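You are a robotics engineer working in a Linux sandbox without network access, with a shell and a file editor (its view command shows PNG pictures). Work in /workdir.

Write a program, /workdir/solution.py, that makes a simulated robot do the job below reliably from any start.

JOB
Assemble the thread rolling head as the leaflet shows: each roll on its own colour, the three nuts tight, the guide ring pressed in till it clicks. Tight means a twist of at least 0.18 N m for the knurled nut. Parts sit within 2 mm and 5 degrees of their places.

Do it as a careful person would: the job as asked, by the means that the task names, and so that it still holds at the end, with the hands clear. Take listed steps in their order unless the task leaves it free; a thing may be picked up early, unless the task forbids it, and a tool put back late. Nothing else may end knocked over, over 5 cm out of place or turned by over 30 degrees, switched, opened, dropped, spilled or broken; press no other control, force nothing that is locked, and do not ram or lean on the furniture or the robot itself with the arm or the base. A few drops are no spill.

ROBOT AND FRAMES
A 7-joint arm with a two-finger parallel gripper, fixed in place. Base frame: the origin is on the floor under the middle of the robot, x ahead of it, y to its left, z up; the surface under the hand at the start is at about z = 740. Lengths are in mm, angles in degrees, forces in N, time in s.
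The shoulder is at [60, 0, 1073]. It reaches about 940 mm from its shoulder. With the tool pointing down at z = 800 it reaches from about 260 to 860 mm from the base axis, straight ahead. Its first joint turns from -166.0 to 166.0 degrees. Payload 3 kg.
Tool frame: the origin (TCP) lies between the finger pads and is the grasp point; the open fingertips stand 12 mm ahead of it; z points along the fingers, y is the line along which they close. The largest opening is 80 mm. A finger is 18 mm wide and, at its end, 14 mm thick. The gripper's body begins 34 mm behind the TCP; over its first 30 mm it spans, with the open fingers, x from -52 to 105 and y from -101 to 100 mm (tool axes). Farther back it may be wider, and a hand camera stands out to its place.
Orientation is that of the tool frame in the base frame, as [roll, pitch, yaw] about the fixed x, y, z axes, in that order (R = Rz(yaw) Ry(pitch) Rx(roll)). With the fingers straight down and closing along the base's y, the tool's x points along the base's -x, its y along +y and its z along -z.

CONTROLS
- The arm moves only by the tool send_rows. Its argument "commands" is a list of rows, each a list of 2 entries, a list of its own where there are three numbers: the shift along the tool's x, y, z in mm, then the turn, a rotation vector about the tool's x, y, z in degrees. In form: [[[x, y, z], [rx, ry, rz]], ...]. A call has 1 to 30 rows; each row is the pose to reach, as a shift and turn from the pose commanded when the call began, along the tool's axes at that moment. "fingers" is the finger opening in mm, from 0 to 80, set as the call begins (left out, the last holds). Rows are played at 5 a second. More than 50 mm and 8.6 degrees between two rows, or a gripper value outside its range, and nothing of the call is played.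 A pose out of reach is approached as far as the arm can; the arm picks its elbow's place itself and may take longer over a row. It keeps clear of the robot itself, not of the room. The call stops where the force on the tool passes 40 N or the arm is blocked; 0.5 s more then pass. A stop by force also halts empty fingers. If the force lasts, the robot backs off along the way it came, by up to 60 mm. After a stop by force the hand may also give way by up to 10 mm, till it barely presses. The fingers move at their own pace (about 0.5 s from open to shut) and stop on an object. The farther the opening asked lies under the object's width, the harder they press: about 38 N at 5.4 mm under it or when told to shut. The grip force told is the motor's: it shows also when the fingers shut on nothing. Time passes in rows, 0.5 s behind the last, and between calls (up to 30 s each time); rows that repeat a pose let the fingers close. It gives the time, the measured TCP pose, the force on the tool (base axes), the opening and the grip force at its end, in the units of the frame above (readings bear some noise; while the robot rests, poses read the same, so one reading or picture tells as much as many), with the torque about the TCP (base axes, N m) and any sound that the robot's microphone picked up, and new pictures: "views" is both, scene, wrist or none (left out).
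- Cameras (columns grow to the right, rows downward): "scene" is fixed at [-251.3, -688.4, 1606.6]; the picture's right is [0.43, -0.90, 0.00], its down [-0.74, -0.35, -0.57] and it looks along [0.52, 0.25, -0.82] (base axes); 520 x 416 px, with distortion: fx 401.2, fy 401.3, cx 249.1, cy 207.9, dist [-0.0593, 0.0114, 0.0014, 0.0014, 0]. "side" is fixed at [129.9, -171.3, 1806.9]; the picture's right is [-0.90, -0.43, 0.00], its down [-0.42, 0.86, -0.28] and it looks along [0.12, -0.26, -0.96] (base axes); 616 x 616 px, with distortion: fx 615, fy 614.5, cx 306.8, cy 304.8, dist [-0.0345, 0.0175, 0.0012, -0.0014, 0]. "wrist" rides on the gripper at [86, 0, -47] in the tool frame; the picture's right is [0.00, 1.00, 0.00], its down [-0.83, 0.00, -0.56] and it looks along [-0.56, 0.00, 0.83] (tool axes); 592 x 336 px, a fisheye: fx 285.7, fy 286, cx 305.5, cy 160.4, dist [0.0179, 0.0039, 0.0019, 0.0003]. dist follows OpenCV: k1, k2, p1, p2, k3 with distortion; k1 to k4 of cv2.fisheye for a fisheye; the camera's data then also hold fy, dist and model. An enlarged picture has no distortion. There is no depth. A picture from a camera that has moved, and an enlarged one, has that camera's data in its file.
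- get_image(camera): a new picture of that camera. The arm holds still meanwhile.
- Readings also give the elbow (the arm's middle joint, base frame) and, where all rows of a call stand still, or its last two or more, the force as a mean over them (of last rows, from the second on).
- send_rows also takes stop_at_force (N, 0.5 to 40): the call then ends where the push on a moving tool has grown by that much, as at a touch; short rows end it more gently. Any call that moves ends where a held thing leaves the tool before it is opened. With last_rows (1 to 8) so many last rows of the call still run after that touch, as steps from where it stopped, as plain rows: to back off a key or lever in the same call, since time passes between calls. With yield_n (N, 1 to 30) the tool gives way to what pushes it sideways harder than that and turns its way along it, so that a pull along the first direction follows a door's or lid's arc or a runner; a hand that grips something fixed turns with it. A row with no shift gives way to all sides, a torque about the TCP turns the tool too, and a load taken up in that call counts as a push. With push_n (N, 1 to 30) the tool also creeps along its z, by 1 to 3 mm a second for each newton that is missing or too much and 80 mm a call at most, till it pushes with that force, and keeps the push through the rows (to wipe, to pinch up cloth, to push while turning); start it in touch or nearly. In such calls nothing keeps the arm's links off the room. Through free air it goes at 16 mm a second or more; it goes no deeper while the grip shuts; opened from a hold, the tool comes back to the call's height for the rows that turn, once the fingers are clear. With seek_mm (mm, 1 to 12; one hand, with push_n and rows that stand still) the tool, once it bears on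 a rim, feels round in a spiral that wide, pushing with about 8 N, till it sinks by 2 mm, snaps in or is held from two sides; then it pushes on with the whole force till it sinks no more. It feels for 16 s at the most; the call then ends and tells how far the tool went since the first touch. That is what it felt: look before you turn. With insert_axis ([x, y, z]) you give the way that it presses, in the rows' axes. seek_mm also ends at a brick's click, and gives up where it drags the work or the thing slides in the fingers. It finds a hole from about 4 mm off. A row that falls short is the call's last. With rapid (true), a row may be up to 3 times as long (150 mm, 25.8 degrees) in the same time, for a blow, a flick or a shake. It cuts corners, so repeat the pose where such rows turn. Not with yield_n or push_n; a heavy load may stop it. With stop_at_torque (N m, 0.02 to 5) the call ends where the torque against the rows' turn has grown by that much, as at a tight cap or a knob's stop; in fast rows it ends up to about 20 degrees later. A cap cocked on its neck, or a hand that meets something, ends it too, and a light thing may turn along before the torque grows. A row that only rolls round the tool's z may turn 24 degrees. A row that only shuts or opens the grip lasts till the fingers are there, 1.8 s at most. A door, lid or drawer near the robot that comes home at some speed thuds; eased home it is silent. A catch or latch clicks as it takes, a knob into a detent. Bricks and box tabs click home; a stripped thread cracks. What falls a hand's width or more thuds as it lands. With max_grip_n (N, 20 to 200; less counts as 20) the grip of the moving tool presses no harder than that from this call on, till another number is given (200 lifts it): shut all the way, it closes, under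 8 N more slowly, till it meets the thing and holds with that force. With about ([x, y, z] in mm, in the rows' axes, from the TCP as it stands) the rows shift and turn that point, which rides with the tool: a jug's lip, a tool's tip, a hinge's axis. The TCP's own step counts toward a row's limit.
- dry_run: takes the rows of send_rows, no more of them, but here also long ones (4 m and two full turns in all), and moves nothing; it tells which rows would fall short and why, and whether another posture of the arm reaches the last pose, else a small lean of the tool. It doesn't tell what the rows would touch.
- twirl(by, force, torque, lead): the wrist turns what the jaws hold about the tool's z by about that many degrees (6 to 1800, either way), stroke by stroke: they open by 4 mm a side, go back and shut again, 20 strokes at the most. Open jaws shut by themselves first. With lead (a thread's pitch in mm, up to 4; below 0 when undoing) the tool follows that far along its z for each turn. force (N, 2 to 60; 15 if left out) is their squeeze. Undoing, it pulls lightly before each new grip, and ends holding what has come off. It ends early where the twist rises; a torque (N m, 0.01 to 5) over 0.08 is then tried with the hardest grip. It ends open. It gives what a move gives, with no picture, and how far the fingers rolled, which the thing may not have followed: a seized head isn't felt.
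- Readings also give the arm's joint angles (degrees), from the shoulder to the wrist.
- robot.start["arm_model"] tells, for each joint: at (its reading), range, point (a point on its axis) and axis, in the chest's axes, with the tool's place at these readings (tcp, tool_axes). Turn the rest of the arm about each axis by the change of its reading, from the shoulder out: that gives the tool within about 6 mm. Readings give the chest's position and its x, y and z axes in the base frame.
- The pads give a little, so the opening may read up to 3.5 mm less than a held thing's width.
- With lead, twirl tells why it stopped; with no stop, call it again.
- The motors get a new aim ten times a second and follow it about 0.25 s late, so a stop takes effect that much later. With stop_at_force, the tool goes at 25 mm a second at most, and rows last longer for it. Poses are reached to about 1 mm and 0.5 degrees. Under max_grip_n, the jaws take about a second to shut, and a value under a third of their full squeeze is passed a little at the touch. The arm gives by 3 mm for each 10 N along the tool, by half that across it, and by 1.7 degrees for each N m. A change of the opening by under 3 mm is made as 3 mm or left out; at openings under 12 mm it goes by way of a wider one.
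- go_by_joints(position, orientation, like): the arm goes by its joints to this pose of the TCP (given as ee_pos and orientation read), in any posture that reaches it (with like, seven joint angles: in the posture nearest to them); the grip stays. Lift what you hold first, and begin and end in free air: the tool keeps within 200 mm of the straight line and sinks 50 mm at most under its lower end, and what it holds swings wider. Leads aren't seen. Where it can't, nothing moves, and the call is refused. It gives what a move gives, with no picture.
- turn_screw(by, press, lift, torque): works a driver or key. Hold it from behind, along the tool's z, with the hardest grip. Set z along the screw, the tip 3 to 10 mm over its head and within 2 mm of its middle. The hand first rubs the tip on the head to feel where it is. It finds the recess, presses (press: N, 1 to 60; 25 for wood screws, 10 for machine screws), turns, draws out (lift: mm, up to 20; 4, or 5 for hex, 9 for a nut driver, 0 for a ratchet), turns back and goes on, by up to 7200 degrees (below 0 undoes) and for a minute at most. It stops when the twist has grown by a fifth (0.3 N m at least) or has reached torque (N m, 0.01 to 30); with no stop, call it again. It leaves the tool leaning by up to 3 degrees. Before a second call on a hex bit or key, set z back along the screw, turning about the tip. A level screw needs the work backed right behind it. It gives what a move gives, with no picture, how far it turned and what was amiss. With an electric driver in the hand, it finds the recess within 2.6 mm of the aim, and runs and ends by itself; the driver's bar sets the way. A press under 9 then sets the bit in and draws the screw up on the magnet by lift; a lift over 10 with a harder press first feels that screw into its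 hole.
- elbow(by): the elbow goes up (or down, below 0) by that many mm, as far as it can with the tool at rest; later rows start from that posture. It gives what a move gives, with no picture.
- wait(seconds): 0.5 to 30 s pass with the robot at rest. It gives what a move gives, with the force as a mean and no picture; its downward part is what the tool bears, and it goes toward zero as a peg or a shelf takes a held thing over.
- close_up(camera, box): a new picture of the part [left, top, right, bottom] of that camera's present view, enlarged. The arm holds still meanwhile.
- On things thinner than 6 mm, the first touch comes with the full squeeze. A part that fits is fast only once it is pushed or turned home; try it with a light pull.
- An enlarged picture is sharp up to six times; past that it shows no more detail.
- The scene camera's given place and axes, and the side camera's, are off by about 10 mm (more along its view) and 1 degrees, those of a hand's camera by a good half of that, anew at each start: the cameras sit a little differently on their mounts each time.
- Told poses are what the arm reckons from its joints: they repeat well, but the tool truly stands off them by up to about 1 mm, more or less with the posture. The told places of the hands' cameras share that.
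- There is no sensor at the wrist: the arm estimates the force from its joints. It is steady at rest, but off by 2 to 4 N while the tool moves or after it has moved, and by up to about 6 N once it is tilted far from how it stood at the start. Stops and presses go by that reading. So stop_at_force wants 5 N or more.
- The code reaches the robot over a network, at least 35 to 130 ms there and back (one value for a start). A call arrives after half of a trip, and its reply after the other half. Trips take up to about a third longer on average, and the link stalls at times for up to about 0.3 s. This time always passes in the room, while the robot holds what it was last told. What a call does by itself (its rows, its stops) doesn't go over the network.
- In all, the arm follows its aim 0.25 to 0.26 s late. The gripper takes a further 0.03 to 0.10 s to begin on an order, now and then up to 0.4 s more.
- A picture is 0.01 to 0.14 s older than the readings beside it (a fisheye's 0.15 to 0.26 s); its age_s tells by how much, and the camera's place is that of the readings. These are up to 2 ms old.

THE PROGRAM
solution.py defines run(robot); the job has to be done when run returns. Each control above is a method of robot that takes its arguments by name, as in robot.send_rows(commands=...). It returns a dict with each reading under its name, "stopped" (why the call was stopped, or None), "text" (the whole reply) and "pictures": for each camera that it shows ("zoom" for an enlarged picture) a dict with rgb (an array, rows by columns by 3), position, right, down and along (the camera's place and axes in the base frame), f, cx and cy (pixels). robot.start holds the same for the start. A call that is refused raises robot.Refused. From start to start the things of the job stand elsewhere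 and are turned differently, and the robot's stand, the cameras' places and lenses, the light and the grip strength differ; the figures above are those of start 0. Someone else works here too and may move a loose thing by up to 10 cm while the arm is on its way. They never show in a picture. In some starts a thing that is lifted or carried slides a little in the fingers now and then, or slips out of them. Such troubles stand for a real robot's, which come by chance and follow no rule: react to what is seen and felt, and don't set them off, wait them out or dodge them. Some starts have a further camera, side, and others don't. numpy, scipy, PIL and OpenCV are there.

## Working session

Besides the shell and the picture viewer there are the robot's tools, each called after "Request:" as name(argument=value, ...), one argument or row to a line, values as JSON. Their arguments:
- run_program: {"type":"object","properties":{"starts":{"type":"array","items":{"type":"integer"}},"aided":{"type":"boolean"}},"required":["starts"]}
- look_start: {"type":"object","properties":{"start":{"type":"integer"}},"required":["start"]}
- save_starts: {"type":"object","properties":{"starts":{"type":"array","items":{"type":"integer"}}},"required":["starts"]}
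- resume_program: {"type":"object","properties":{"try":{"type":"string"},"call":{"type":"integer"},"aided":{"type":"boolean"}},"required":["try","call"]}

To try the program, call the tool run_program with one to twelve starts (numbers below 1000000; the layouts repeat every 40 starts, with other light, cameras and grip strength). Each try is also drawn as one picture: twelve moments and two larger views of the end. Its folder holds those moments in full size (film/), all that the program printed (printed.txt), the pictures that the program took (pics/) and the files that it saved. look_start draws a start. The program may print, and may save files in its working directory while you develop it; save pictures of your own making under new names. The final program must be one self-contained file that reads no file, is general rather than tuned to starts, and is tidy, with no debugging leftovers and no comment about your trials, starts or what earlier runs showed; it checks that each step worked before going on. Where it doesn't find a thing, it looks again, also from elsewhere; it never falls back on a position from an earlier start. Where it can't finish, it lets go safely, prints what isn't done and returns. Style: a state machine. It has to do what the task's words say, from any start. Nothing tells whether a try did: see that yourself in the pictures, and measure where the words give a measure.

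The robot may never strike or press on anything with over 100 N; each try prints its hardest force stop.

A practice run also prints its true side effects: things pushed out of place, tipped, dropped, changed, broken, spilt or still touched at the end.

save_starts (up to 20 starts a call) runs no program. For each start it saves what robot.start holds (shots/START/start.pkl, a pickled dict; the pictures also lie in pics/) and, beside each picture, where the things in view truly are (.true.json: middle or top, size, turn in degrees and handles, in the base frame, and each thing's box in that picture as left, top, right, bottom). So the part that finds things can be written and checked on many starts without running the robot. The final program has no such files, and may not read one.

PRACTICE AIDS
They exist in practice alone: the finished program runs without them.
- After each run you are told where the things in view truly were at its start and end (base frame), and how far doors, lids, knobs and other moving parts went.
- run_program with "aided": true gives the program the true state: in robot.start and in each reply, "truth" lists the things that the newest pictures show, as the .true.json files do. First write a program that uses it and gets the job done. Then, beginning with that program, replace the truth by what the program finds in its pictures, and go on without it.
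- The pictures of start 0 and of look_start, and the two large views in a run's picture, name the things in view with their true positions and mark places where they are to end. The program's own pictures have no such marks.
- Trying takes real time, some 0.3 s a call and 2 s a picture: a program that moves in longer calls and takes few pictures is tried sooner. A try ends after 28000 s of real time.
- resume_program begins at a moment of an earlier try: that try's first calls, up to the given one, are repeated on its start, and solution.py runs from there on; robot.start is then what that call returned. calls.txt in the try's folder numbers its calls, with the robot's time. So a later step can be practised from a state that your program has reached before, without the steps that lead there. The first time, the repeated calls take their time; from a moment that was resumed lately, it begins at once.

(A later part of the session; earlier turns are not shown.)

```bash
cd /workdir && cat src/a_head.py src/b_vision.py
```

```text
"""Assembles the thread rolling head in the order of its leaflet.

The hand camera is calibrated on the head's coloured seats, the bench is surveyed, and then each
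part is found, gripped, measured in the fingers, set in its place and checked there.
Lengths are in mm, angles in degrees, forces in N; poses are 4 x 4 matrices in the base frame.
"""
from contextlib import suppress
from dataclasses import dataclass, replace
from functools import cache, cached_property

import cv2
import numpy as np
from scipy import ndimage
from scipy.optimize import least_squares
from scipy.spatial.transform import Rotation

X, Y, Z = np.eye(3)

# The robot.
SHOULDER = np.array([60.0, 0.0, 1073.0])
CAMERA_AT = np.array([86.0, 0.0, -47.5])
CAMERA_AXES = np.array([[0.0, 1.0, 0.0], [-0.827, 0.0, -0.562], [-0.562, 0.0, 0.827]]).T
FINGERTIP = 12.0        # ahead of the grasp point
FLANGE = 207.0          # behind it

# The head's body: heights are above the bench, radii from its axis.
BENCH_Z = 740.0
FACE_HEIGHT = 70.0
FACE_RADIUS = 66.0
SEAT_CIRCLE = 33.0
STUD_CIRCLE = 52.0
STUD_LENGTH = 45.0
STUD_RADIUS = 4.0
SEAT_DEPTH = 14.0
PAINT_RADII = (12.0, 20.0)
COLOURS = ("red", "blue", "yellow")


# ---------------------------------------------------------------- geometry

def turn(axis, degrees):
    return Rotation.from_rotvec(np.radians(degrees) * np.asarray(axis, float)).as_matrix()


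def pose(position, axes=np.eye(3)):
    result = np.eye(4)
    result[:3, :3], result[:3, 3] = axes, position
    return result


def shifted(frame, shift):
    return pose(frame[:3, 3] + shift, frame[:3, :3])


def swung(frame, spin, pivot):
    return pose(pivot + spin @ (frame[:3, 3] - pivot), spin @ frame[:3, :3])


def apply(frame, points):
    return np.asarray(points) @ frame[:3, :3].T + frame[:3, 3]


def polar(radius, degrees, z=0.0):
    angle = np.radians(degrees)
    return np.stack(np.broadcast_arrays(radius * np.cos(angle), radius * np.sin(angle), z), -1)


def bearing(vector):
    return np.degrees(np.arctan2(vector[1], vector[0]))


def wrap(degrees, period=360.0):
    return (degrees + period / 2) % period - period / 2


def unit(vectors):
    return vectors / (np.linalg.norm(vectors, axis=-1, keepdims=True) + 1e-12)


def apart(a, b):
    """Level distance between points."""
    return np.linalg.norm(np.asarray(a)[..., :2] - np.asarray(b)[..., :2], axis=-1)


def angle_between(a, b):
    return np.degrees(np.arccos(np.clip(unit(a) @ unit(b), -1, 1)))


def hand_axes(heading, lean=0.0, bank=0.0):
    """Fingers down and the camera looking toward heading; lean swings the fingers that way, bank to its left."""
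    return turn(Z, heading) @ turn(Y, -lean) @ turn(X, bank) @ np.diag([-1.0, 1.0, -1.0])


def box_points(low, high, spacing):
    """Points over the faces of a box."""
    ticks = [np.linspace(a, b, int(np.ceil(abs(b - a) / spacing)) + 1) for a, b in zip(low, high)]
    grid = np.stack(np.meshgrid(*ticks, indexing="ij"), -1).reshape(-1, 3)
    return grid[(np.isclose(grid, low) | np.isclose(grid, high)).any(1)]


@cache
def finger_points(opening):
    half = opening / 2
    finger = np.vstack([box_points((-9, half, -6), (9, half + 14, FINGERTIP), 4.5),
                        box_points((-10, half + 3, -20), (10, half + 20, -10), 5),
                        box_points((-10, half + 3, -34), (10, half + 26, -24), 7)])
    return [finger, finger * [1, -1, 1]]


# ---------------------------------------------------------------- pictures

class View:
    """A pinhole picture together with the camera's place and axes."""

    def __init__(self, picture, position=None, axes=None):
        self.rgb = picture["rgb"].astype(np.float32)
        self.focal = picture["f"]
        self.centre = np.array([picture["cx"], picture["cy"]])
        self.position = np.asarray(picture["position"] if position is None else position, float)
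        self.axes = told_axes(picture) if axes is None else axes
        self.hidden = np.zeros(self.rgb.shape[:2], bool)

    def project(self, points):
        local = (np.asarray(points) - self.position) @ self.axes
        return self.centre + self.focal * local[..., :2] / np.maximum(local[..., 2:], 1e-3)

    def pixels_per_mm(self, point):
        return self.focal / np.linalg.norm(point - self.position)

    def on_level(self, pixels, z):
        """Where the rays through these pixels meet the level z."""
        flat = (np.asarray(pixels, float) - self.centre) / self.focal
        rays = np.concatenate([flat, np.ones_like(flat[..., :1])], -1) @ self.axes.T
        return self.position + rays * (z - self.position[2]) / np.minimum(rays[..., 2:], -1e-3)

    def mask(self, points, margin=0):
        """The pixels within the outline round these points."""
        mask = np.zeros(self.hidden.shape, np.uint8)
        ahead = points[(points - self.position) @ self.axes[:, 2] > 10]
        if len(ahead) > 2:
            hull = cv2.convexHull(np.clip(self.project(ahead), -9e3, 9e3).astype(np.int32))
            cv2.fillConvexPoly(mask, hull, 1)
            cv2.polylines(mask, [hull], True, 1, 2 * margin + 1)
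        return mask > 0

    def hide(self, points, margin=0):
        """Marks the outline round these points as showing nothing of interest."""
        self.hidden |= self.mask(points, margin)

    def shows(self, pixels):
        return sample(~self.hidden, pixels) > 0.99


def told_axes(picture):
    u, _, vt = np.linalg.svd(np.array([picture[key] for key in ("right", "down", "along")]).T)
    return u @ vt


def sample(image, pixels):
    """The image's values at these pixels; zero outside of it."""
    grid = np.clip(pixels, -9, 9e3).astype(np.float32)
    shape = grid.shape[:-1]
    grid = grid.reshape(-1, shape[-1], 2)
    values = cv2.remap(np.asarray(image, np.float32), grid, None, cv2.INTER_LINEAR)
    return values.reshape(shape + image.shape[2:])


def level_grid(low, high, z, step):
    xs, ys = np.meshgrid(np.arange(low[0], high[0], step), np.arange(low[1], high[1], step))
    return np.stack([xs, ys, np.full_like(xs, z)], -1)


def ring_mean(image, inner, outer, step):
    """The mean over a ring about each cell of a top view."""
    reach = int(outer / step) + 1
    radius = np.hypot(*np.mgrid[-reach:reach + 1, -reach:reach + 1]) * step
    kernel = ((radius >= inner) & (radius <= outer)).astype(np.float32)
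    return cv2.filter2D(image, -1, kernel / kernel.sum(), borderType=cv2.BORDER_CONSTANT)


def patch_areas(mask):
    """For each cell of the mask, the number of cells in its connected patch."""
    labels, _ = ndimage.label(mask)
    return np.bincount(labels.ravel())[labels] * mask


def ramp(values, zero, one):
    return np.clip((values - zero) / (one - zero), 0, 1)


def paint_strength(rgb, colour):
    r, g, b = np.moveaxis(rgb, -1, 0)
    return {"red": r - np.maximum(g, b), "yellow": np.minimum(r, g) - b,
            "blue": b - np.maximum(r, 0.9 * g)}[colour]


def materials(view):
    """How much each pixel looks like each material, judged against the green mat."""
    logs = np.log(cv2.GaussianBlur(view.rgb, (0, 0), 0.8) + 6)
    red, blue, light = logs[..., 0] - logs[..., 1], logs[..., 2] - logs[..., 1], logs[..., 1]
    green = (red < -0.15) & (blue < -0.04) & (blue > -0.5) & (light > 3.8) & ~view.hidden
    if green.sum() < 500:
        green = np.ones_like(green)
    red, blue = red - np.median(red[green]), blue - np.median(blue[green])
    shade = cv2.GaussianBlur(cv2.resize(np.dstack([light * green, green]).astype(np.float32), (37, 37),
                                        interpolation=cv2.INTER_AREA), (0, 0), 4)
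    shade = (shade[..., 0] + 1e-3 * np.median(light[green])) / (shade[..., 1] + 1e-3)
    light = light - cv2.resize(shade, light.shape[::-1])
    grey = 2 * red + blue
    warm = 0.45 * red - 0.9 * blue
    plain = ramp(abs(warm), 0.4, 0.25)
    looks = {
        "shown": 1.0,
        "mat": ramp(grey + np.maximum(light, 0), 0.7, 0.45) * plain * ramp(light, -0.95, -0.65),
        "steel": ramp(grey + 0.6 * np.maximum(light, 0), 0.45, 0.75) * plain * ramp(light, -0.35, -0.15),
        "black": ramp(light - 0.3 * np.clip(grey, 0, 1), -0.6, -0.85) * ramp(abs(warm), 0.55, 0.35) * ramp(red, 0.9, 0.7),
        "gold": ramp(warm, 0.35, 0.6) * ramp(blue, 0.0, -0.15) * ramp(light, -0.55, -0.25) * ramp(red, 1.3, 1.1),
        "red": ramp(red, 0.6, 0.9) * ramp(blue, -0.2, -0.05) * ramp(light, -1.3, -1.0),
        "blue": ramp(blue, 0.4, 0.6) * ramp(light, -1.0, -0.7),
    }
    return {name: (look * ~view.hidden).astype(np.float32) for name, look in looks.items()}


# ---------------------------------------------------------------- the head's body

def find_body(view, face_z, low, high):
    """The pose of the body's face where three coloured seats stand together, or None."""
    step = 2.0
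    grid = level_grid(low, high, face_z, step)
    top = sample(view.rgb, view.project(grid))
    rings = [ring_mean(np.clip(paint_strength(top, colour) / (top.sum(2) + 40), 0, 0.2), *PAINT_RADII, step)
             for colour in COLOURS]
    best, found = 0.09, None
    for yaw in range(0, 360, 4):
        shifts = np.round(polar(SEAT_CIRCLE, yaw + 120 * np.arange(3))[:, 1::-1] / step).astype(int)
        score = np.min([np.roll(ring, -shift, (0, 1)) for ring, shift in zip(rings, shifts)], 0)
        cell = np.unravel_index(score.argmax(), score.shape)
        if score[cell] > best:
            best, found = score[cell], pose(grid[cell], turn(Z, yaw))
    return found


def seat_pixel(view, centre, colour):
    """The pixel of a coloured seat's middle, from the two edges of its paint, or None."""
    paint = paint_strength(view.rgb, colour)
    spokes = polar(1, np.arange(0, 360, 4))
    centre, scale = np.array(centre), 1.0
    for span in (3.5, 1.5):
        steps = np.linspace(-span, span, 41)
        points, radii = [], []
        for radius, sign in zip(PAINT_RADII, (1, -1)):
            lines = centre + (scale * radius + steps)[:, None] * spokes[:, None]
            slope = sign * ndimage.gaussian_filter1d(sample(paint, view.project(lines)), 2, order=1, mode="nearest")
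            offset, height = peaks(slope, steps)
            good = height > 0.5 * np.median(height)
            points.append((centre + (scale * radius + offset)[:, None] * spokes)[good])
            radii.append(np.full(good.sum(), radius))
        points, radii = np.vstack(points), np.concatenate(radii)
        if len(points) < len(spokes):
            return None
        fit = least_squares(lambda x: apart(points, x) - x[2] * radii, [*centre[:2], scale],
                            loss="cauchy", f_scale=0.15)
        centre[:2], scale = fit.x[:2], fit.x[2]
    return view.project(centre) if np.median(abs(fit.fun)) < 0.3 else None


def peaks(curves, steps, weight=1.0):
    """Place and height of each curve's highest point, between its samples."""
    index = np.clip((curves * weight).argmax(1), 1, len(steps) - 2)
    rows = np.arange(len(curves))
    for _ in range(2):
        uphill = np.argmax([curves[rows, index + k] for k in (-1, 0, 1)], 0) - 1
        index = np.clip(index + uphill, 1, len(steps) - 2)
    before, top, after = (curves[rows, index + k] for k in (-1, 0, 1))
    between = np.clip(0.5 * (before - after) / np.minimum(before - 2 * top + after, -1e-6), -1, 1)
    return steps[index] + between * (steps[1] - steps[0]), top * (top >= np.maximum(before, after))


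def mounted_view(picture, tool, mount):
    """The view of a hand camera that sits off its told place by mount (a shift and a turn)."""
    twist = Rotation.from_rotvec(tool[:3, :3] @ mount[3:], degrees=True).as_matrix()
    return View(picture, apply(tool, CAMERA_AT + mount[:3]), twist @ told_axes(picture))


def solve_mount(sightings, body):
    """The camera's mount and the body's pose from sightings (view, tool pose, seat pixels)."""
    def body_at(x):
        return pose(x[6:9], turn(Z, x[9]))

    def misses(x):
        seats = apply(body_at(x), polar(SEAT_CIRCLE, 120 * np.arange(3)))
        result = [x[:3] / 6, x[3:6] / 0.6, x[10:] / 0.15]
        for (view, tool, pixels), jitter in zip(sightings, x[10:].reshape(-1, 3)):
            twist = Rotation.from_rotvec(tool[:3, :3] @ x[3:6], degrees=True).as_matrix()
            local = (seats - apply(tool, CAMERA_AT + x[:3]) - jitter) @ twist @ view.axes
            result.append((view.centre + view.focal * local[:, :2] / local[:, 2:] - pixels).ravel() / 0.2)
        return np.concatenate(result)

    guess = np.r_[np.zeros(6), body[:3, 3], bearing(body[:3, 0]), np.zeros(3 * len(sightings))]
    fit = least_squares(misses, guess, x_scale="jac")
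    return fit.x[:6], body_at(fit.x), np.sqrt(np.mean(fit.fun ** 2))
```

```bash
cd /workdir && cat src/c_parts.py
```

```text
# ---------------------------------------------------------------- the parts

@dataclass(eq=False)
class Kind:
    """A kind of part. Its origin is the middle of its foot and its z axis points up."""
    name: str
    material: str
    radius: float       # where the fingers take it
    height: float
    bore: float         # radius of its hole
    chamfer: float
    grip_depth: float   # how far the fingertips reach below its top
    shoulder: float = 0.0   # height at which the gripped wall begins
    collar: float = 0.0     # radius below that height
    rest: float = 0.0       # how far over its seat it rests until it is screwed or pressed home
    top_only: bool = False  # whether only the edges of its top are to be matched

    @property
    def width(self):
        return 2 * self.radius

    @cached_property
    def crown(self):
        return replace(self, top_only=True)

    @property
    def extent(self):
        return PLATE_REACH if self is PLATE else self.radius

    @property
    def fallen_tilts(self):
        """The angles from upright at which it can lie on the bench."""
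        if not self.collar:
            return () if self is PLATE else (90,)
        return np.degrees(np.arctan2(self.shoulder, self.radius - self.collar)), 90, 180


SPINDLE = Kind("roll spindle", "steel", 7.0, 47.0, 0.0, 1.5, 19.0)
BUSH = Kind("bronze bush", "gold", 11.0, 26.0, 7.25, 1.0, 17.0)
ROLLS = [Kind(colour + " thread roll", colour.replace("yellow", "gold"), 22.5, 26.0, 11.25, 1.0, 14.0)
         for colour in COLOURS]
SLEEVE = Kind("spacer sleeve", "black", 8.0, 27.0, 4.3, 0.8, 17.0)
PLATE = Kind("head plate", "steel", 19.4, 17.0, 14.7, 0.85, 8.5, 7.0)
NUT = Kind("knurled nut", "steel", 13.0, 17.0, 4.3, 0.8, 8.0, 7.0, 8.0, 7.9)
RING = Kind("guide ring", "gold", 18.0, 20.2, 11.1, 0.85, 8.5, 10.2, 14.5, 1.1)
KINDS = [PLATE, *ROLLS, RING, NUT, BUSH, SLEEVE, SPINDLE]

PLATE_THICKNESS = 7.0
PLATE_REACH = 63.5
PLATE_HOLES = [(SEAT_CIRCLE, 0, 7.45), (STUD_CIRCLE, 60, 4.45)]   # circle, first angle, radius


def circle_edges(centre, radius, faces):
    """Rows of point, tangent and the two adjoining faces' normals, given as (outward, up)."""
    angles = np.linspace(0, 360, int(np.clip(5 * radius, 24, 72)), endpoint=False)
    return np.stack([centre + polar(radius, angles), polar(1, angles + 90),
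                     *(polar(out, angles, up) for out, up in faces)], 1)


@cache
def crease_edges(kind):
    """The circles at which a part's faces meet."""
    cut, top, slope = kind.chamfer, kind.height, np.sqrt(0.5)
    circles = []
    for z, up, radius in ((top, 1, kind.radius), (0.0, -1, kind.collar or kind.radius)):
        circles += [(z, radius - cut, (0, up), (slope, up * slope)),
                    (z - up * cut, radius, (1, 0), (slope, up * slope))]
        if kind.bore:
            circles += [(z, kind.bore + cut, (0, up), (-slope, up * slope)),
                        (z - up * cut, kind.bore, (-slope, up * slope), (-slope, up * slope))]
    if kind is PLATE:
        holes = [circle_edges(polar(circle, first + 120 * i, PLATE_THICKNESS), radius, [(0, 1), (0, 1)])
                 for circle, first, radius in PLATE_HOLES for i in range(3)]
        return np.vstack(holes + [crease_edges(PLATE.crown)])
    if kind.collar:
        circles[5] = (kind.shoulder + cut, kind.radius, (1, 0), (slope, -slope))
    if kind.name.endswith("roll"):
        circles[2] = (top, 12.45, (0, 1), (0, 1))
        circles.append((top, 20.5, (0, 1), (0, 1)))
    return np.vstack([circle_edges(z * Z, r, faces) for z, r, *faces in circles if z > top / 2 + 2 or not kind.top_only])


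def visible_edges(kind, frame, view):
    """Points and tangents (in the part's frame) of the edges that the view shows."""
    eye = apply(np.linalg.inv(frame), view.position)
    edges = crease_edges(kind)
    sight = unit(eye - edges[:, 0])
    edges = edges[np.maximum((edges[:, 2] * sight).sum(1), (edges[:, 3] * sight).sum(1)) > 0.1]
    points, tangents = edges[:, 0], edges[:, 1]
    if kind is not PLATE and not kind.top_only and np.hypot(*eye[:2]) > 1.5 * kind.radius:
        graze = np.degrees(np.arccos(kind.radius / np.hypot(*eye[:2])))
        heights = np.linspace(kind.shoulder + 2, kind.height - 2, int((kind.height - kind.shoulder) / 1.5))
        sides = np.vstack([polar(kind.radius, bearing(eye) + side * graze, heights) for side in (-1, 1)])
        points, tangents = np.vstack([points, sides]), np.vstack([tangents, np.tile(Z, (len(sides), 1))])
    shown = view.shows(view.project(apply(frame, points)))
    return points[shown], tangents[shown]


def pixels_and_normals(view, frame, points, tangents):
    pixels = view.project(apply(frame, points))
    along = unit(view.project(apply(frame, points + 0.05 * tangents)) - pixels)
    return pixels, along[:, ::-1] * [1, -1]


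class Edges:
    """A picture's edges, to which those of a part are matched."""

    def __init__(self, view):
        self.view = view
        tone = cv2.GaussianBlur(np.log(view.rgb + 25), (0, 0), 1.0)
        gx, gy = (cv2.Sobel(tone, cv2.CV_32F, *order) / 8 for order in ((1, 0), (0, 1)))
        self.tensor = np.dstack([(gx * gx).sum(2), (gx * gy).sum(2), (gy * gy).sum(2)])
        self.floor = 2 * np.sqrt(np.median(self.tensor[..., 0] + self.tensor[..., 2])) + 0.006

    def contrast(self, pixels, normals):
        """The picture's slope along the normals, less its slope across them."""
        xx, xy, yy = np.moveaxis(sample(self.tensor, pixels), -1, 0)
        nx, ny = normals[..., 0], normals[..., 1]
        along = np.maximum(xx * nx * nx + 2 * xy * nx * ny + yy * ny * ny, 0)
        return np.maximum(np.sqrt(along) - np.sqrt(np.maximum(xx + yy - along, 0)), 0)

    def search(self, kind, frames, slides=(), reach=0.0):
        """The best match, scored from 0 to 1, among the frames, each slid by up to reach."""
        best = 0.0, frames[0]
        step = 1.5 / self.view.pixels_per_mm(frames[0][:3, 3])
        ticks = step * np.arange(-(reach // step), reach // step + 1)
        shifts = np.zeros((1, 3))
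        for slide in slides:
            shifts = (shifts[:, None] + ticks[:, None] * slide).reshape(-1, 3)
        for frame in frames:
            points, tangents = visible_edges(kind, frame, self.view)
            if len(points) >= 20:
                _, normals = pixels_and_normals(self.view, frame, points, tangents)
                contrast = self.contrast(self.view.project(apply(frame, points) + shifts[:, None]), normals)
                scores = (contrast / (contrast + 2 * self.floor)).mean(1)
                if scores.max() > best[0]:
                    best = scores.max(), shifted(frame, shifts[scores.argmax()])
        return best

    def refine(self, kind, frame, slides, hinges=()):
        """Slides and turns the frame onto the nearest edges; gives the match and the frame."""
        def moved(x):
            spin = Rotation.from_rotvec(x[len(slides):] @ np.reshape(hinges, (-1, 3)), degrees=True).as_matrix()
            return shifted(swung(frame, spin, apply(frame, kind.height * Z)), x[:len(slides)] @ np.array(slides))

        for span in (1.0, 0.6, 0.4):
            points, tangents = visible_edges(kind, frame, self.view)
            if len(points) < 20:
                break
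            pixels, normals = pixels_and_normals(self.view, frame, points, tangents)
            steps = np.linspace(-1, 1, 21) * max(span * self.view.pixels_per_mm(frame[:3, 3]), 2.5)
            curves = self.contrast(pixels[:, None] + steps[:, None] * normals[:, None], normals[:, None])
            offsets, heights = peaks(curves, steps, np.exp(-2 * (steps / steps[-1]) ** 2))
            weights = ramp(heights, 0.5 * self.floor, 4 * self.floor)

            def misses(x):
                now = self.view.project(apply(moved(x), points))
                return np.r_[weights * (((now - pixels) * normals).sum(1) - offsets), 0.05 * x]

            frame = moved(least_squares(misses, np.zeros(len(slides) + len(hinges)), loss="cauchy", f_scale=0.6).x)
        return self.search(kind, [frame])

    def fit_standing(self, kind, frame):
        """The match and the frame of a part that stands on the bench about here."""
        if kind is PLATE:
            _, frame = self.search(PLATE.crown, [frame], (X, Y), 6)
            _, frame = self.search(kind, [frame @ pose(np.zeros(3), turn(Z, yaw)) for yaw in range(0, 120, 1)])
            return self.refine(kind, frame, (X, Y), (Z,))
        _, frame = self.search(kind, [frame], (X, Y), 12 if kind is SLEEVE else 6)
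        return self.refine(kind, frame, (X, Y))

    def fit_seated(self, kind, seat):
        """The match and the frame of a part that sits in this place, or higher."""
        crown = kind if kind is PLATE else kind.crown
        across = self.view.axes[:, 0]
        _, frame = self.search(crown, [shifted(seat, 8 * Z + aside * across) for aside in np.linspace(-1.5, 1.5, 11)], (Z,), 12)
        return self.refine(crown, frame, (Z, across))

    def fit_fallen(self, kind, frames):
        """The match and the frame of a part that lies about as in one of the frames."""
        _, frame = self.search(kind, frames, (X, Y), 5)
        return self.refine(kind, frame, (X, Y), (Z,))


@dataclass(eq=False)
class Part:
    kind: Kind
    frame: np.ndarray
    sureness: float = 1.0

    @cached_property
    def middle(self):
        return apply(self.frame, self.kind.height / 2 * Z)

    @cached_property
    def tilt(self):
        return angle_between(self.frame[:3, 2], Z)

    @cached_property
    def outline(self):
        """Points round its foot, its shoulder and its top."""
        kind, rim = self.kind, np.arange(0, 360, 20)
        foot = np.where(rim % 120 == 60, PLATE_REACH, 44.0) if kind is PLATE else kind.collar or kind.radius
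        return apply(self.frame, np.vstack([polar(foot, rim), polar(kind.radius, rim, kind.shoulder),
                                            polar(kind.radius, rim, kind.height)]))

    @cached_property
    def top(self):
        return self.outline[:, 2].max()

    @cached_property
    def spread(self):
        """How far it reaches from its middle, a plate's brim aside."""
        return np.hypot(self.kind.radius, self.kind.height / 2 * np.sin(np.radians(self.tilt)))

    @property
    def upright(self):
        return self.tilt < 20

    def face_points(self):
        """Points on its top face."""
        kind = self.kind
        return apply(self.frame, polar((kind.radius + kind.bore) / 2, np.arange(0, 360, 30), kind.height))

    def end_for_end(self):
        return replace(self, frame=self.frame @ pose(self.kind.height * Z, turn(X, 180)))


def resting(kind, place, tilt, direction):
    """The frame of a part that rests on this place, its top tilted toward the direction."""
    part = Part(kind, pose(np.zeros(3), turn(Z, direction) @ turn(Y, tilt)))
    return shifted(part.frame, place - [*part.middle[:2], part.outline[:, 2].min()])


def standing_score(kind, view, looks, grid):
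    """How much the view looks as if such a part stood on each cell of the grid."""
    def mean(material, inner, outer, height=kind.height):
        return ring_mean(sample(looks[material], view.project(grid + height * Z)), inner, outer, 1.0)

    if kind is PLATE:
        level = PLATE_THICKNESS
        scores = [mean("steel", 21, 25, level), 1.3 * mean("steel", 27, 39, level), 1.3 - mean("steel", 0, 12),
                  1.15 - mean("steel", 66, 72, level), 1.4 - mean("steel", 50, 60, level)]
    elif kind is SLEEVE:
        scores = [mean("black", 0, 7.5, kind.height / 2) * mean("black", 0, 7.5),
                  1.6 * mean("mat", 12, 17, kind.height / 2) - 0.2]
    else:
        scores = [mean(kind.material, kind.bore + 1 if kind.bore else 0, kind.radius - (2.5 if kind in ROLLS else 1)),
                  1.15 - 1.3 * mean(kind.material, kind.radius + 2, kind.radius + 5),
                  0.3 + 1.3 * mean("mat", kind.radius + 3, kind.radius + 12)]
        if kind.material != "steel":
            scores.append(1.5 - mean(kind.material, 0, kind.bore - 2))
    return np.min(scores, 0) * (mean("shown", 0, kind.radius + 3) > 0.93)


def candidates(kind, view, looks, bench_z):
    """Places where a patch of the right material and size suggests such a part."""
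    labels, _ = ndimage.label(looks[kind.material] > 0.5)
    for rows, columns in ndimage.find_objects(labels):
        corners = [(column, row) for column in (columns.start, columns.stop) for row in (rows.start, rows.stop)]
        corners = view.on_level(corners, bench_z + kind.height)
        low, high = corners.min(0), corners.max(0)
        steep = apart(corners.mean(0), view.position) < 1.5 * (view.position[2] - bench_z) + 40
        if steep and kind.extent < apart(low, high) < 4 * kind.extent + 130:
            grid = level_grid(low - 16, high + 16, bench_z, 1.0)
            score = cv2.GaussianBlur(standing_score(kind, view, looks, grid), (0, 0), 1.0)
            if score.max() > 0.5:
                yield Part(kind, pose(grid[np.unravel_index(score.argmax(), score.shape)]), score.max())


def sight_parts(view, looks, bench_z):
    """The parts that stand upright on the bench in this view, the surest first."""
    edges, found, parts = Edges(view), [], []
    for kind in KINDS:
        for part in candidates(kind, view, looks, bench_z):
            if part.sureness > (0.7 if kind.material == "steel" else 0.5):
                match, frame = edges.fit_standing(kind, part.frame)
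                found.append(Part(kind, frame, match * part.sureness))
    for part in sorted(found, key=lambda part: -part.sureness):
        top = view.project(apply(part.frame, part.kind.height * Z))
        if part.sureness > 0.36 and not any(encloses(view.project(other.outline), top) for other in parts):
            parts.append(part)
    return parts


def sight_strays(kind, view, looks, level, known):
    """Parts of this kind, in any posture, that explain the unknown patches on the mat; the surest first."""
    edges, found = Edges(view), []
    things = ndimage.binary_opening((looks["shown"] - looks["mat"] > 0.5) & ~known, iterations=2)
    labels, count = ndimage.label(ndimage.binary_fill_holes(things))
    for patch in (labels == label for label in range(1, count + 1)):
        place = view.on_level(ndimage.center_of_mass(patch)[::-1], level + min(kind.radius, kind.height / 2))
        size = patch.sum() / view.pixels_per_mm(place) ** 2 / (kind.width * kind.height)
        if not 0.5 < size < 4:
            continue
        place[2] = level
        fits = [edges.fit_standing(kind, pose(place))]
        for tilt in kind.fallen_tilts:
            directions = range(0, 1 if tilt == 180 else 360 if kind.collar else 180, 8)
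            fits.append(edges.fit_fallen(kind, [resting(kind, place, tilt, direction) for direction in directions]))
        parts = [Part(kind, frame, match * likeness(Part(kind, frame), view, looks, patch)) for match, frame in fits]
        found.append(max(parts, key=lambda part: part.sureness))
    return sorted((part for part in found if part.sureness > 0.3), key=lambda part: -part.sureness)


def likeness(part, view, looks, patch):
    """How well the part's outline and material agree with a patch of the picture, from 0 to 1."""
    inside = view.mask(part.outline) & ~view.hidden
    cover = (inside & patch).sum() / (inside | patch).sum()
    material = looks[part.kind.material][inside].sum() / (inside.sum() + 1)
    return ramp(cover, 0.3, 0.8) * ramp(material, 0.0, 0.05 if part.kind in ROLLS else 0.3)


def encloses(pixels, pixel):
    return cv2.pointPolygonTest(cv2.convexHull(pixels.astype(np.float32)), pixel.tolist(), False) >= 0


def overlap(part, other):
    extent = sum(42.0 if p.kind is PLATE else p.kind.radius for p in (part, other))
    return apart(part.middle, other.middle) < extent - 1
```

```bash
cd /workdir && cat src/d_bench.py src/e_arm.py
```

```text
# ---------------------------------------------------------------- the bench

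BASE_HALF, BASE_HEIGHT = 80.0, 13.0
LEAFLET_WIDTH, LEAFLET_LENGTH, LEAFLET_SLOPE = 420.0, 300.0, 51.0
CLUTTER_HEIGHT = 24.0
HAND = np.vstack([box_points((-22, -101, -55), (22, 101, -34), 11), box_points((-32, -103, -105), (32, 103, -55), 16),
                  box_points((-53, -24, -92), (-25, 24, -42), 12), box_points((66, -18, -76), (106, 18, -36), 12),
                  box_points((25, -8, -105), (75, 8, -60), 16), box_points((-48, -90, -170), (48, 48, -105), 32)])


def wrist_at(tool):
    """Where the wrist's middle lies when the arm stretches toward this tool pose."""
    along = tool[:3, 2]
    flange = tool[:3, 3] - FLANGE * along
    outward = flange - SHOULDER
    return flange - 88 * unit(outward - (outward @ along) * along)


def reachable(tool):
    return 230 < np.linalg.norm(wrist_at(tool) - SHOULDER) < 712


def prism_gap(level_gap, points, top):
    rise = points[:, 2] - top
    return np.where((level_gap > 0) & (rise > 0), np.hypot(level_gap, rise), np.maximum(level_gap, rise))


def cylinder_gap(points, centre, radius, top):
    return prism_gap(apart(points, centre) - radius, points, top)


class Bench:
    """What is known of the bench: the head, the leaflet, the mat, the parts and other clutter."""
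    STEP = 2.0

    def __init__(self, body):
        self.body = body
        self.z = body[2, 3] - FACE_HEIGHT
        self.studs = apply(body, polar(STUD_CIRCLE, 60 + 120 * np.arange(3)))
        self.loose, self.fitted, self.clutter = [], [], []
        self.leaflet = None
        self.grid = level_grid(body[:3, 3] - 660, body[:3, 3] + 660, self.z, self.STEP)
        self.bare, self.white, self.table = np.zeros((3, *self.grid.shape[:2]), bool)
        self.clutter_gap = np.full(self.bare.shape, 1e3, np.float32)

    def cells(self, table, points):
        index = np.round((points[..., :2] - self.grid[0, 0, :2]) / self.STEP).astype(int)
        index = np.clip(index, 0, min(table.shape) - 1)
        return table[index[..., 1], index[..., 0]]

    def hide_fixtures(self, view):
        rim = np.arange(0, 360, 15)
        top = 54 if any(part.kind is PLATE for part in self.fitted) else 34 * bool(self.fitted)
        view.hide(apply(self.body, np.vstack([polar(FACE_RADIUS + 1, rim, z) for z in (-30, 0)]
                                             + [polar(56, rim, top)])), 1)
        view.hide(apply(self.body, box_points((-BASE_HALF, -BASE_HALF, -FACE_HEIGHT),
                                              (BASE_HALF, BASE_HALF, BASE_HEIGHT - FACE_HEIGHT), 200)))
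        for stud in self.studs:
            view.hide(stud + np.vstack([polar(14 if top > 50 else 8, rim, z) for z in (0, max(top, STUD_LENGTH))]), 1)
        if self.leaflet:
            place, half = self.leaflet
            sheet = box_points((0, -half, 0), (LEAFLET_LENGTH, half, 0), 20) @ turn(Y, -LEAFLET_SLOPE).T
            view.hide(apply(place, np.vstack([sheet, sheet * [1, 1, 0]])))

    def hide_pins(self, view, level):
        """Hides what stands out of the studs and the spindles over this level."""
        rim = np.arange(0, 360, 15)
        pins = [(stud, STUD_RADIUS, stud[2] + STUD_LENGTH) for stud in self.studs]
        pins += [(part.middle, SPINDLE.radius, part.top) for part in self.fitted if part.kind is SPINDLE]
        for place, radius, top in pins:
            if top > level + 2:
                view.hide(place * [1, 1, 0] + np.vstack([polar(radius + 0.8, rim, z) for z in (level + 2, top)]))

    def map_ground(self, view):
        """Enters where the view shows bare mat, and where something pale."""
        self.hide_fixtures(view)
        looks = materials(view)
        pixels = view.project(self.grid)
        steep = apart(self.grid, view.position) < 1.5 * (view.position[2] - self.z)
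        self.bare |= steep & (sample(looks["mat"], pixels) > 0.6)
        self.white |= steep & (sample(looks["steel"], pixels) > 0.6)

    def map_fixtures(self):
        """Finds the table's outline and the leaflet's foot; tells whether the leaflet was seen."""
        mat = patch_areas(ndimage.binary_opening(self.bare, iterations=3)) * self.STEP ** 2 > 3e4
        if not mat.any():
            return False
        outline = cv2.convexHull(np.argwhere(mat)[:, ::-1].astype(np.int32))
        self.table = cv2.fillConvexPoly(np.zeros(mat.shape, np.uint8), outline, 1) > 0
        solid = ndimage.binary_opening(self.white & ~self.bare, iterations=2)
        border = self.grid[solid & ndimage.binary_dilation(mat, iterations=2)] - self.body[:3, 3]
        best, leaflet = 110, None
        for yaw in bearing(self.body[:3, 0]) + 180 + np.arange(-50, 50, 0.5):
            back, across, _ = (border @ turn(Z, yaw)).T
            counts, edges = np.histogram(back, np.arange(110, 330, 2))
            counts = np.convolve(counts, np.ones(2), "valid")
            if counts.max() > best:
                best, depth = counts.max(), edges[counts.argmax() + 1]
                foot = np.sort(across[abs(back - depth) < 3])
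                inside = np.searchsorted(foot, foot + LEAFLET_WIDTH + 4) - np.arange(len(foot))
                ends = foot[inside.argmax()], foot[inside.argmax() + inside.max() - 1]
                middle = self.body[:3, 3] + turn(Z, yaw) @ [depth - 2, np.mean(ends), -FACE_HEIGHT]
                leaflet = pose(middle, turn(Z, yaw)), LEAFLET_WIDTH - min(ends[1] - ends[0], LEAFLET_WIDTH) / 2
        self.leaflet = leaflet
        return leaflet is not None

    def map_clutter(self):
        """Enters the pale things that are no parts."""
        solid = self.white & ~self.bare & self.table
        for part in self.loose:
            solid &= apart(self.grid, part.middle) > part.kind.extent + 5
        solid = patch_areas(ndimage.binary_opening(solid, iterations=2)) * self.STEP ** 2 > 1500
        labels, count = ndimage.label(solid)
        self.clutter = [self.grid[labels == label] for label in range(1, count + 1)]
        if count:
            self.clutter_gap = ndimage.distance_transform_edt(~solid) * self.STEP - self.STEP / 2

    def observe(self, view, lost=None):
        """Brings the list of loose parts up to date with the view; a lost kind is sought in any posture."""
        self.hide_fixtures(view)
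        looks = materials(view)
        self.loose = [part for part in self.loose
                      if sample(looks["mat"], view.project(part.face_points())).mean() < 0.8]
        if lost:
            known = np.any([view.hidden] + [view.mask(points, 3) for points in
                                            self.clutter + [part.outline for part in self.loose]], 0)
            self.loose += list(filter(self.may_rest, sight_strays(lost, view, looks, self.z, known)))[:1]
        for part in filter(self.may_rest, sight_parts(view, looks, self.z)):
            if all(other.upright and other.sureness < part.sureness for other in self.loose if overlap(part, other)):
                self.enter(part)

    def enter(self, part):
        self.loose = [other for other in self.loose if not overlap(part, other)] + [part]

    def forget(self, part):
        self.loose = [other for other in self.loose if other is not part]

    def may_rest(self, part):
        rim = part.middle * [1, 1, 0] + polar(part.kind.radius - 3, np.arange(0, 360, 45), self.z + 1)
        return self.cells(self.table, rim).all() and min(self.base_gap(rim).min(), self.leaflet_gap(rim).min()) > 0

    def leaflet_gap(self, points):
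        if self.leaflet is None:
            return np.full(len(points), 1e3)
        place, half = self.leaflet
        back, across, up = apply(np.linalg.inv(place), points).T
        cos, sin, _ = polar(1, LEAFLET_SLOPE)
        along = np.clip(back * cos + up * sin, 0, LEAFLET_LENGTH)
        front = np.where(up * cos > back * sin, np.hypot(back - along * cos, up - along * sin),
                         np.maximum(up - LEAFLET_LENGTH * sin, up * cos - back * sin))
        side = abs(across) - half
        return np.where((front > 0) & (side > 0), np.hypot(front, side), np.maximum(front, side))

    def base_gap(self, points):
        local = abs(apply(np.linalg.inv(self.body), points)[:, :2]) - BASE_HALF
        return prism_gap(np.linalg.norm(np.maximum(local, 0), axis=1) + np.minimum(local.max(1), 0),
                         points, self.z + BASE_HEIGHT)

    def gap(self, points, ignore=None):
        """Each point's distance from the nearest thing on the bench."""
        gaps = [self.leaflet_gap(points), self.base_gap(points),
                cylinder_gap(points, self.body[:3, 3], FACE_RADIUS, self.body[2, 3]),
                prism_gap(self.cells(self.clutter_gap, points), points, self.z + CLUTTER_HEIGHT)]
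        gaps += [cylinder_gap(points, stud, STUD_RADIUS, stud[2] + STUD_LENGTH) for stud in self.studs]
        for part in self.loose + self.fitted:
            if part is not ignore:
                gaps.append(cylinder_gap(points, part.middle, part.spread, part.top))
                if part.kind is PLATE:
                    gaps.append(cylinder_gap(points, part.middle, PLATE_REACH, part.frame[2, 3] + PLATE_THICKNESS))
        return np.min(gaps, 0)

    def height_over(self, tool, opening):
        """How far the hand could sink and still keep clear of the bench's top."""
        return min(apply(tool, np.vstack(finger_points(opening)))[:, 2].min() - 1, apply(tool, HAND)[:, 2].min() - 6) - self.z

    def room(self, tool, opening, ignore=None):
        """The room round the fingers, and that round the rest of the hand and the forearm."""
        wrist = wrist_at(tool)
        arm = np.vstack([apply(tool, -FLANGE * Z), wrist + np.arange(0, 250, 50)[:, None] * unit(SHOULDER - wrist)])
        return (self.gap(apply(tool, np.vstack(finger_points(opening))), ignore).min(),
                min(self.gap(apply(tool, HAND)).min(), self.gap(arm).min() - 60))


# ---------------------------------------------------------------- the arm

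class Trouble(Exception):
    """A step did not go as it should."""


def azimuth(point):
    return bearing(point - SHOULDER)


def hand_pose(position, heading, lean=0.0, bank=0.0):
    """A tool pose whose heading is counted from the direction away from the robot."""
    return pose(position, hand_axes(azimuth(position) + heading, lean, bank))


def heading_of(tool):
    return wrap(bearing(tool[:3, 1]) - 90 - azimuth(tool[:3, 3]) - 45) + 45


def viewing_pose(target, heading, lean, span):
    """The tool pose that aims the hand camera at the target."""
    axes = hand_axes(azimuth(target) + heading, lean)
    return pose(target - axes @ (CAMERA_AT + span * CAMERA_AXES[:, 2]), axes)


def at_height(tool, z):
    return shifted(tool, (z - tool[2, 3]) * Z)


def distance(a, b):
    """How far two tool poses differ, taken at a hand's breadth."""
    return np.linalg.norm(a[:3, 3] - b[:3, 3]) + 50 * Rotation.from_matrix(a[:3, :3].T @ b[:3, :3]).magnitude()


def halfway(a, b, share):
    spin = Rotation.from_matrix(a[:3, :3].T @ b[:3, :3]).as_rotvec()
    return pose(a[:3, 3] + share * (b[:3, 3] - a[:3, 3]), a[:3, :3] @ Rotation.from_rotvec(share * spin).as_matrix())


def between(start, goal):
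    """Eased poses from start to goal, round the robot's base and within the wrist's range."""
    def coordinates(tool):
        position, heading = tool[:3, 3], heading_of(tool)
        tilt = Rotation.from_matrix(hand_pose(position, heading)[:3, :3].T @ tool[:3, :3])
        return np.r_[apart(position, SHOULDER), azimuth(position), position[2], heading, tilt.as_rotvec(degrees=True)]

    first, last = coordinates(start), coordinates(goal)
    change = last - first
    length = np.linalg.norm([change[0], np.radians(change[1]) * max(first[0], last[0]), change[2]])
    angle = abs(change[1] + change[3]) + np.linalg.norm(change[4:])
    shares = np.linspace(0, 1, int(1.5 * max(length / 46, angle / 8)) + 2)[1:]
    poses = []
    for share in shares ** 2 * (3 - 2 * shares):
        radius, around, z, heading, *tilt = first + share * change
        upright = hand_pose(SHOULDER * [1, 1, 0] + polar(radius, around, z), heading)
        poses.append(upright @ pose(np.zeros(3), Rotation.from_rotvec(tilt, degrees=True).as_matrix()))
    return poses


class Arm:
    """The robot's controls in terms of poses, and its latest readings."""

    def __init__(self, robot):
        self.robot = robot
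        self.mount = np.zeros(6)
        self.lens = robot.start["pictures"]["wrist"]
        self.shut = False       # whether the fingers were last told to grip
        self.clicked = False    # whether a click was heard since this was last cleared
        self.note(robot.start)

    def note(self, reply):
        """Takes in a reply; gives the reason why the call ended early, if it did."""
        self.reply = reply
        self.tool = pose(reply["ee_pos"], Rotation.from_euler("xyz", reply["orientation"], degrees=True).as_matrix())
        self.aim = self.tool
        self.width = reply["grip_width"]
        self.clicked |= any(sound in str(reply.get("heard")) for sound in ("snap", "click"))
        return reply.get("stopped") or ("out of reach" if "out of reach" in reply.get("text", "") else None)

    def send(self, shifts, turns, **options):
        """Sends rows; gives the reason for a stop, if there was one."""
        self.shut = options["fingers"] == 0 if "fingers" in options else self.shut
        commands = np.stack([shifts, turns], 1).tolist()
        return self.note(self.robot.send_rows(commands=commands, **options))

    def play(self, poses, batch=20, **options):
        """Goes through the poses, one to a row; gives the reason for a stop, if there was one."""
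        for first in range(0, len(poses), batch):
            goals = poses[first:first + batch]
            rows = np.linalg.inv(self.aim) @ goals
            stopped = self.send(rows[:, :3, 3], Rotation.from_matrix(rows[:, :3, :3]).as_rotvec(degrees=True), **options)
            if stopped:
                return stopped
            self.aim = goals[-1]
        return None

    def move(self, *goals, **options):
        """Goes through the goals in free air and comes to rest at the last."""
        poses = [self.aim]
        for goal in goals:
            if distance(poses[-1], goal) > 1.5 or goal is goals[-1]:
                poses += between(poses[-1], goal)
        stopped = self.play(poses[1:] + poses[-1:], **options)
        if stopped or distance(self.tool, goals[-1]) > 6:
            raise Trouble(f"the arm did not get there ({stopped or 'it fell short'})")
        self.aim = halfway(self.aim, self.tool, 0.3)

    def lower(self, depth, force, step=2.0):
        """Goes straight down until something bears the hand; tells whether something did."""
        drops = np.linspace(0, depth, int(depth / step) + 2)[1:]
        return bool(self.play([shifted(self.aim, -drop * Z) for drop in drops], 30, stop_at_force=force))

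    def feel_in(self, width, force):
        """Presses straight down, feeling round for the hole where the part bears on a rim."""
        down = self.aim[:3, :3].T @ -Z
        self.send(*np.zeros((2, 2, 3)), push_n=force, seek_mm=width, insert_axis=down.tolist())

    def roll(self, degrees, pace, sink=0.0, **options):
        """Turns the upright hand clockwise, pace degrees to a row, while it sinks; gives the reason for a stop."""
        shares = np.linspace(0, 1, int(abs(degrees) / pace) + 2)[1:, None]
        goal = self.aim @ pose(sink * Z, turn(Z, degrees))
        stopped = self.send(shares * sink * Z, shares * degrees * Z, **options)
        if not stopped:
            self.aim = goal
        return stopped

    def unwind(self):
        """Takes up the plain posture, high over the bench, if the joints at the shoulder have wound up."""
        around = azimuth(self.tool[:3, 3])
        if abs(self.reply["joint angles"][0] - around) < 65:
            return
        plain = hand_pose(SHOULDER * [1, 1, 0] + polar(543, around, 1060), 0)
        self.move(at_height(self.aim, max(self.aim[2, 3], 1020)))
        self.play(between(self.aim, plain))
        orientation = Rotation.from_matrix(plain[:3, :3]).as_euler("xyz", degrees=True)
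        with suppress(self.robot.Refused):
            self.note(self.robot.go_by_joints(position=plain[:3, 3].tolist(), orientation=orientation.tolist(),
                                              like=[around, 0, 0, 120, 0, 60, 0]))

    def fingers(self, opening):
        self.play([self.aim], fingers=float(np.clip(opening, 0, 80)))

    def look(self, target, half):
        """An enlarged picture from the hand camera, half pixels to each side of the target."""
        ray = (apply(np.linalg.inv(self.tool), target) - CAMERA_AT) @ CAMERA_AXES
        pixel = [self.lens["cx"], self.lens["cy"]] + self.lens["f"] * np.radians(angle_between(ray, Z)) * unit(ray[:2])
        column, row = np.clip(pixel, half, np.array(self.lens["rgb"].shape[1::-1]) - half)
        box = [int(edge) for edge in (column - half, row - half, column + half, row + half)]
        view = mounted_view(self.robot.close_up(camera="wrist", box=box)["pictures"]["zoom"], self.tool, self.mount)
        for finger in finger_points(self.width):
            view.hide(apply(self.tool, finger), 4)
        return view
```

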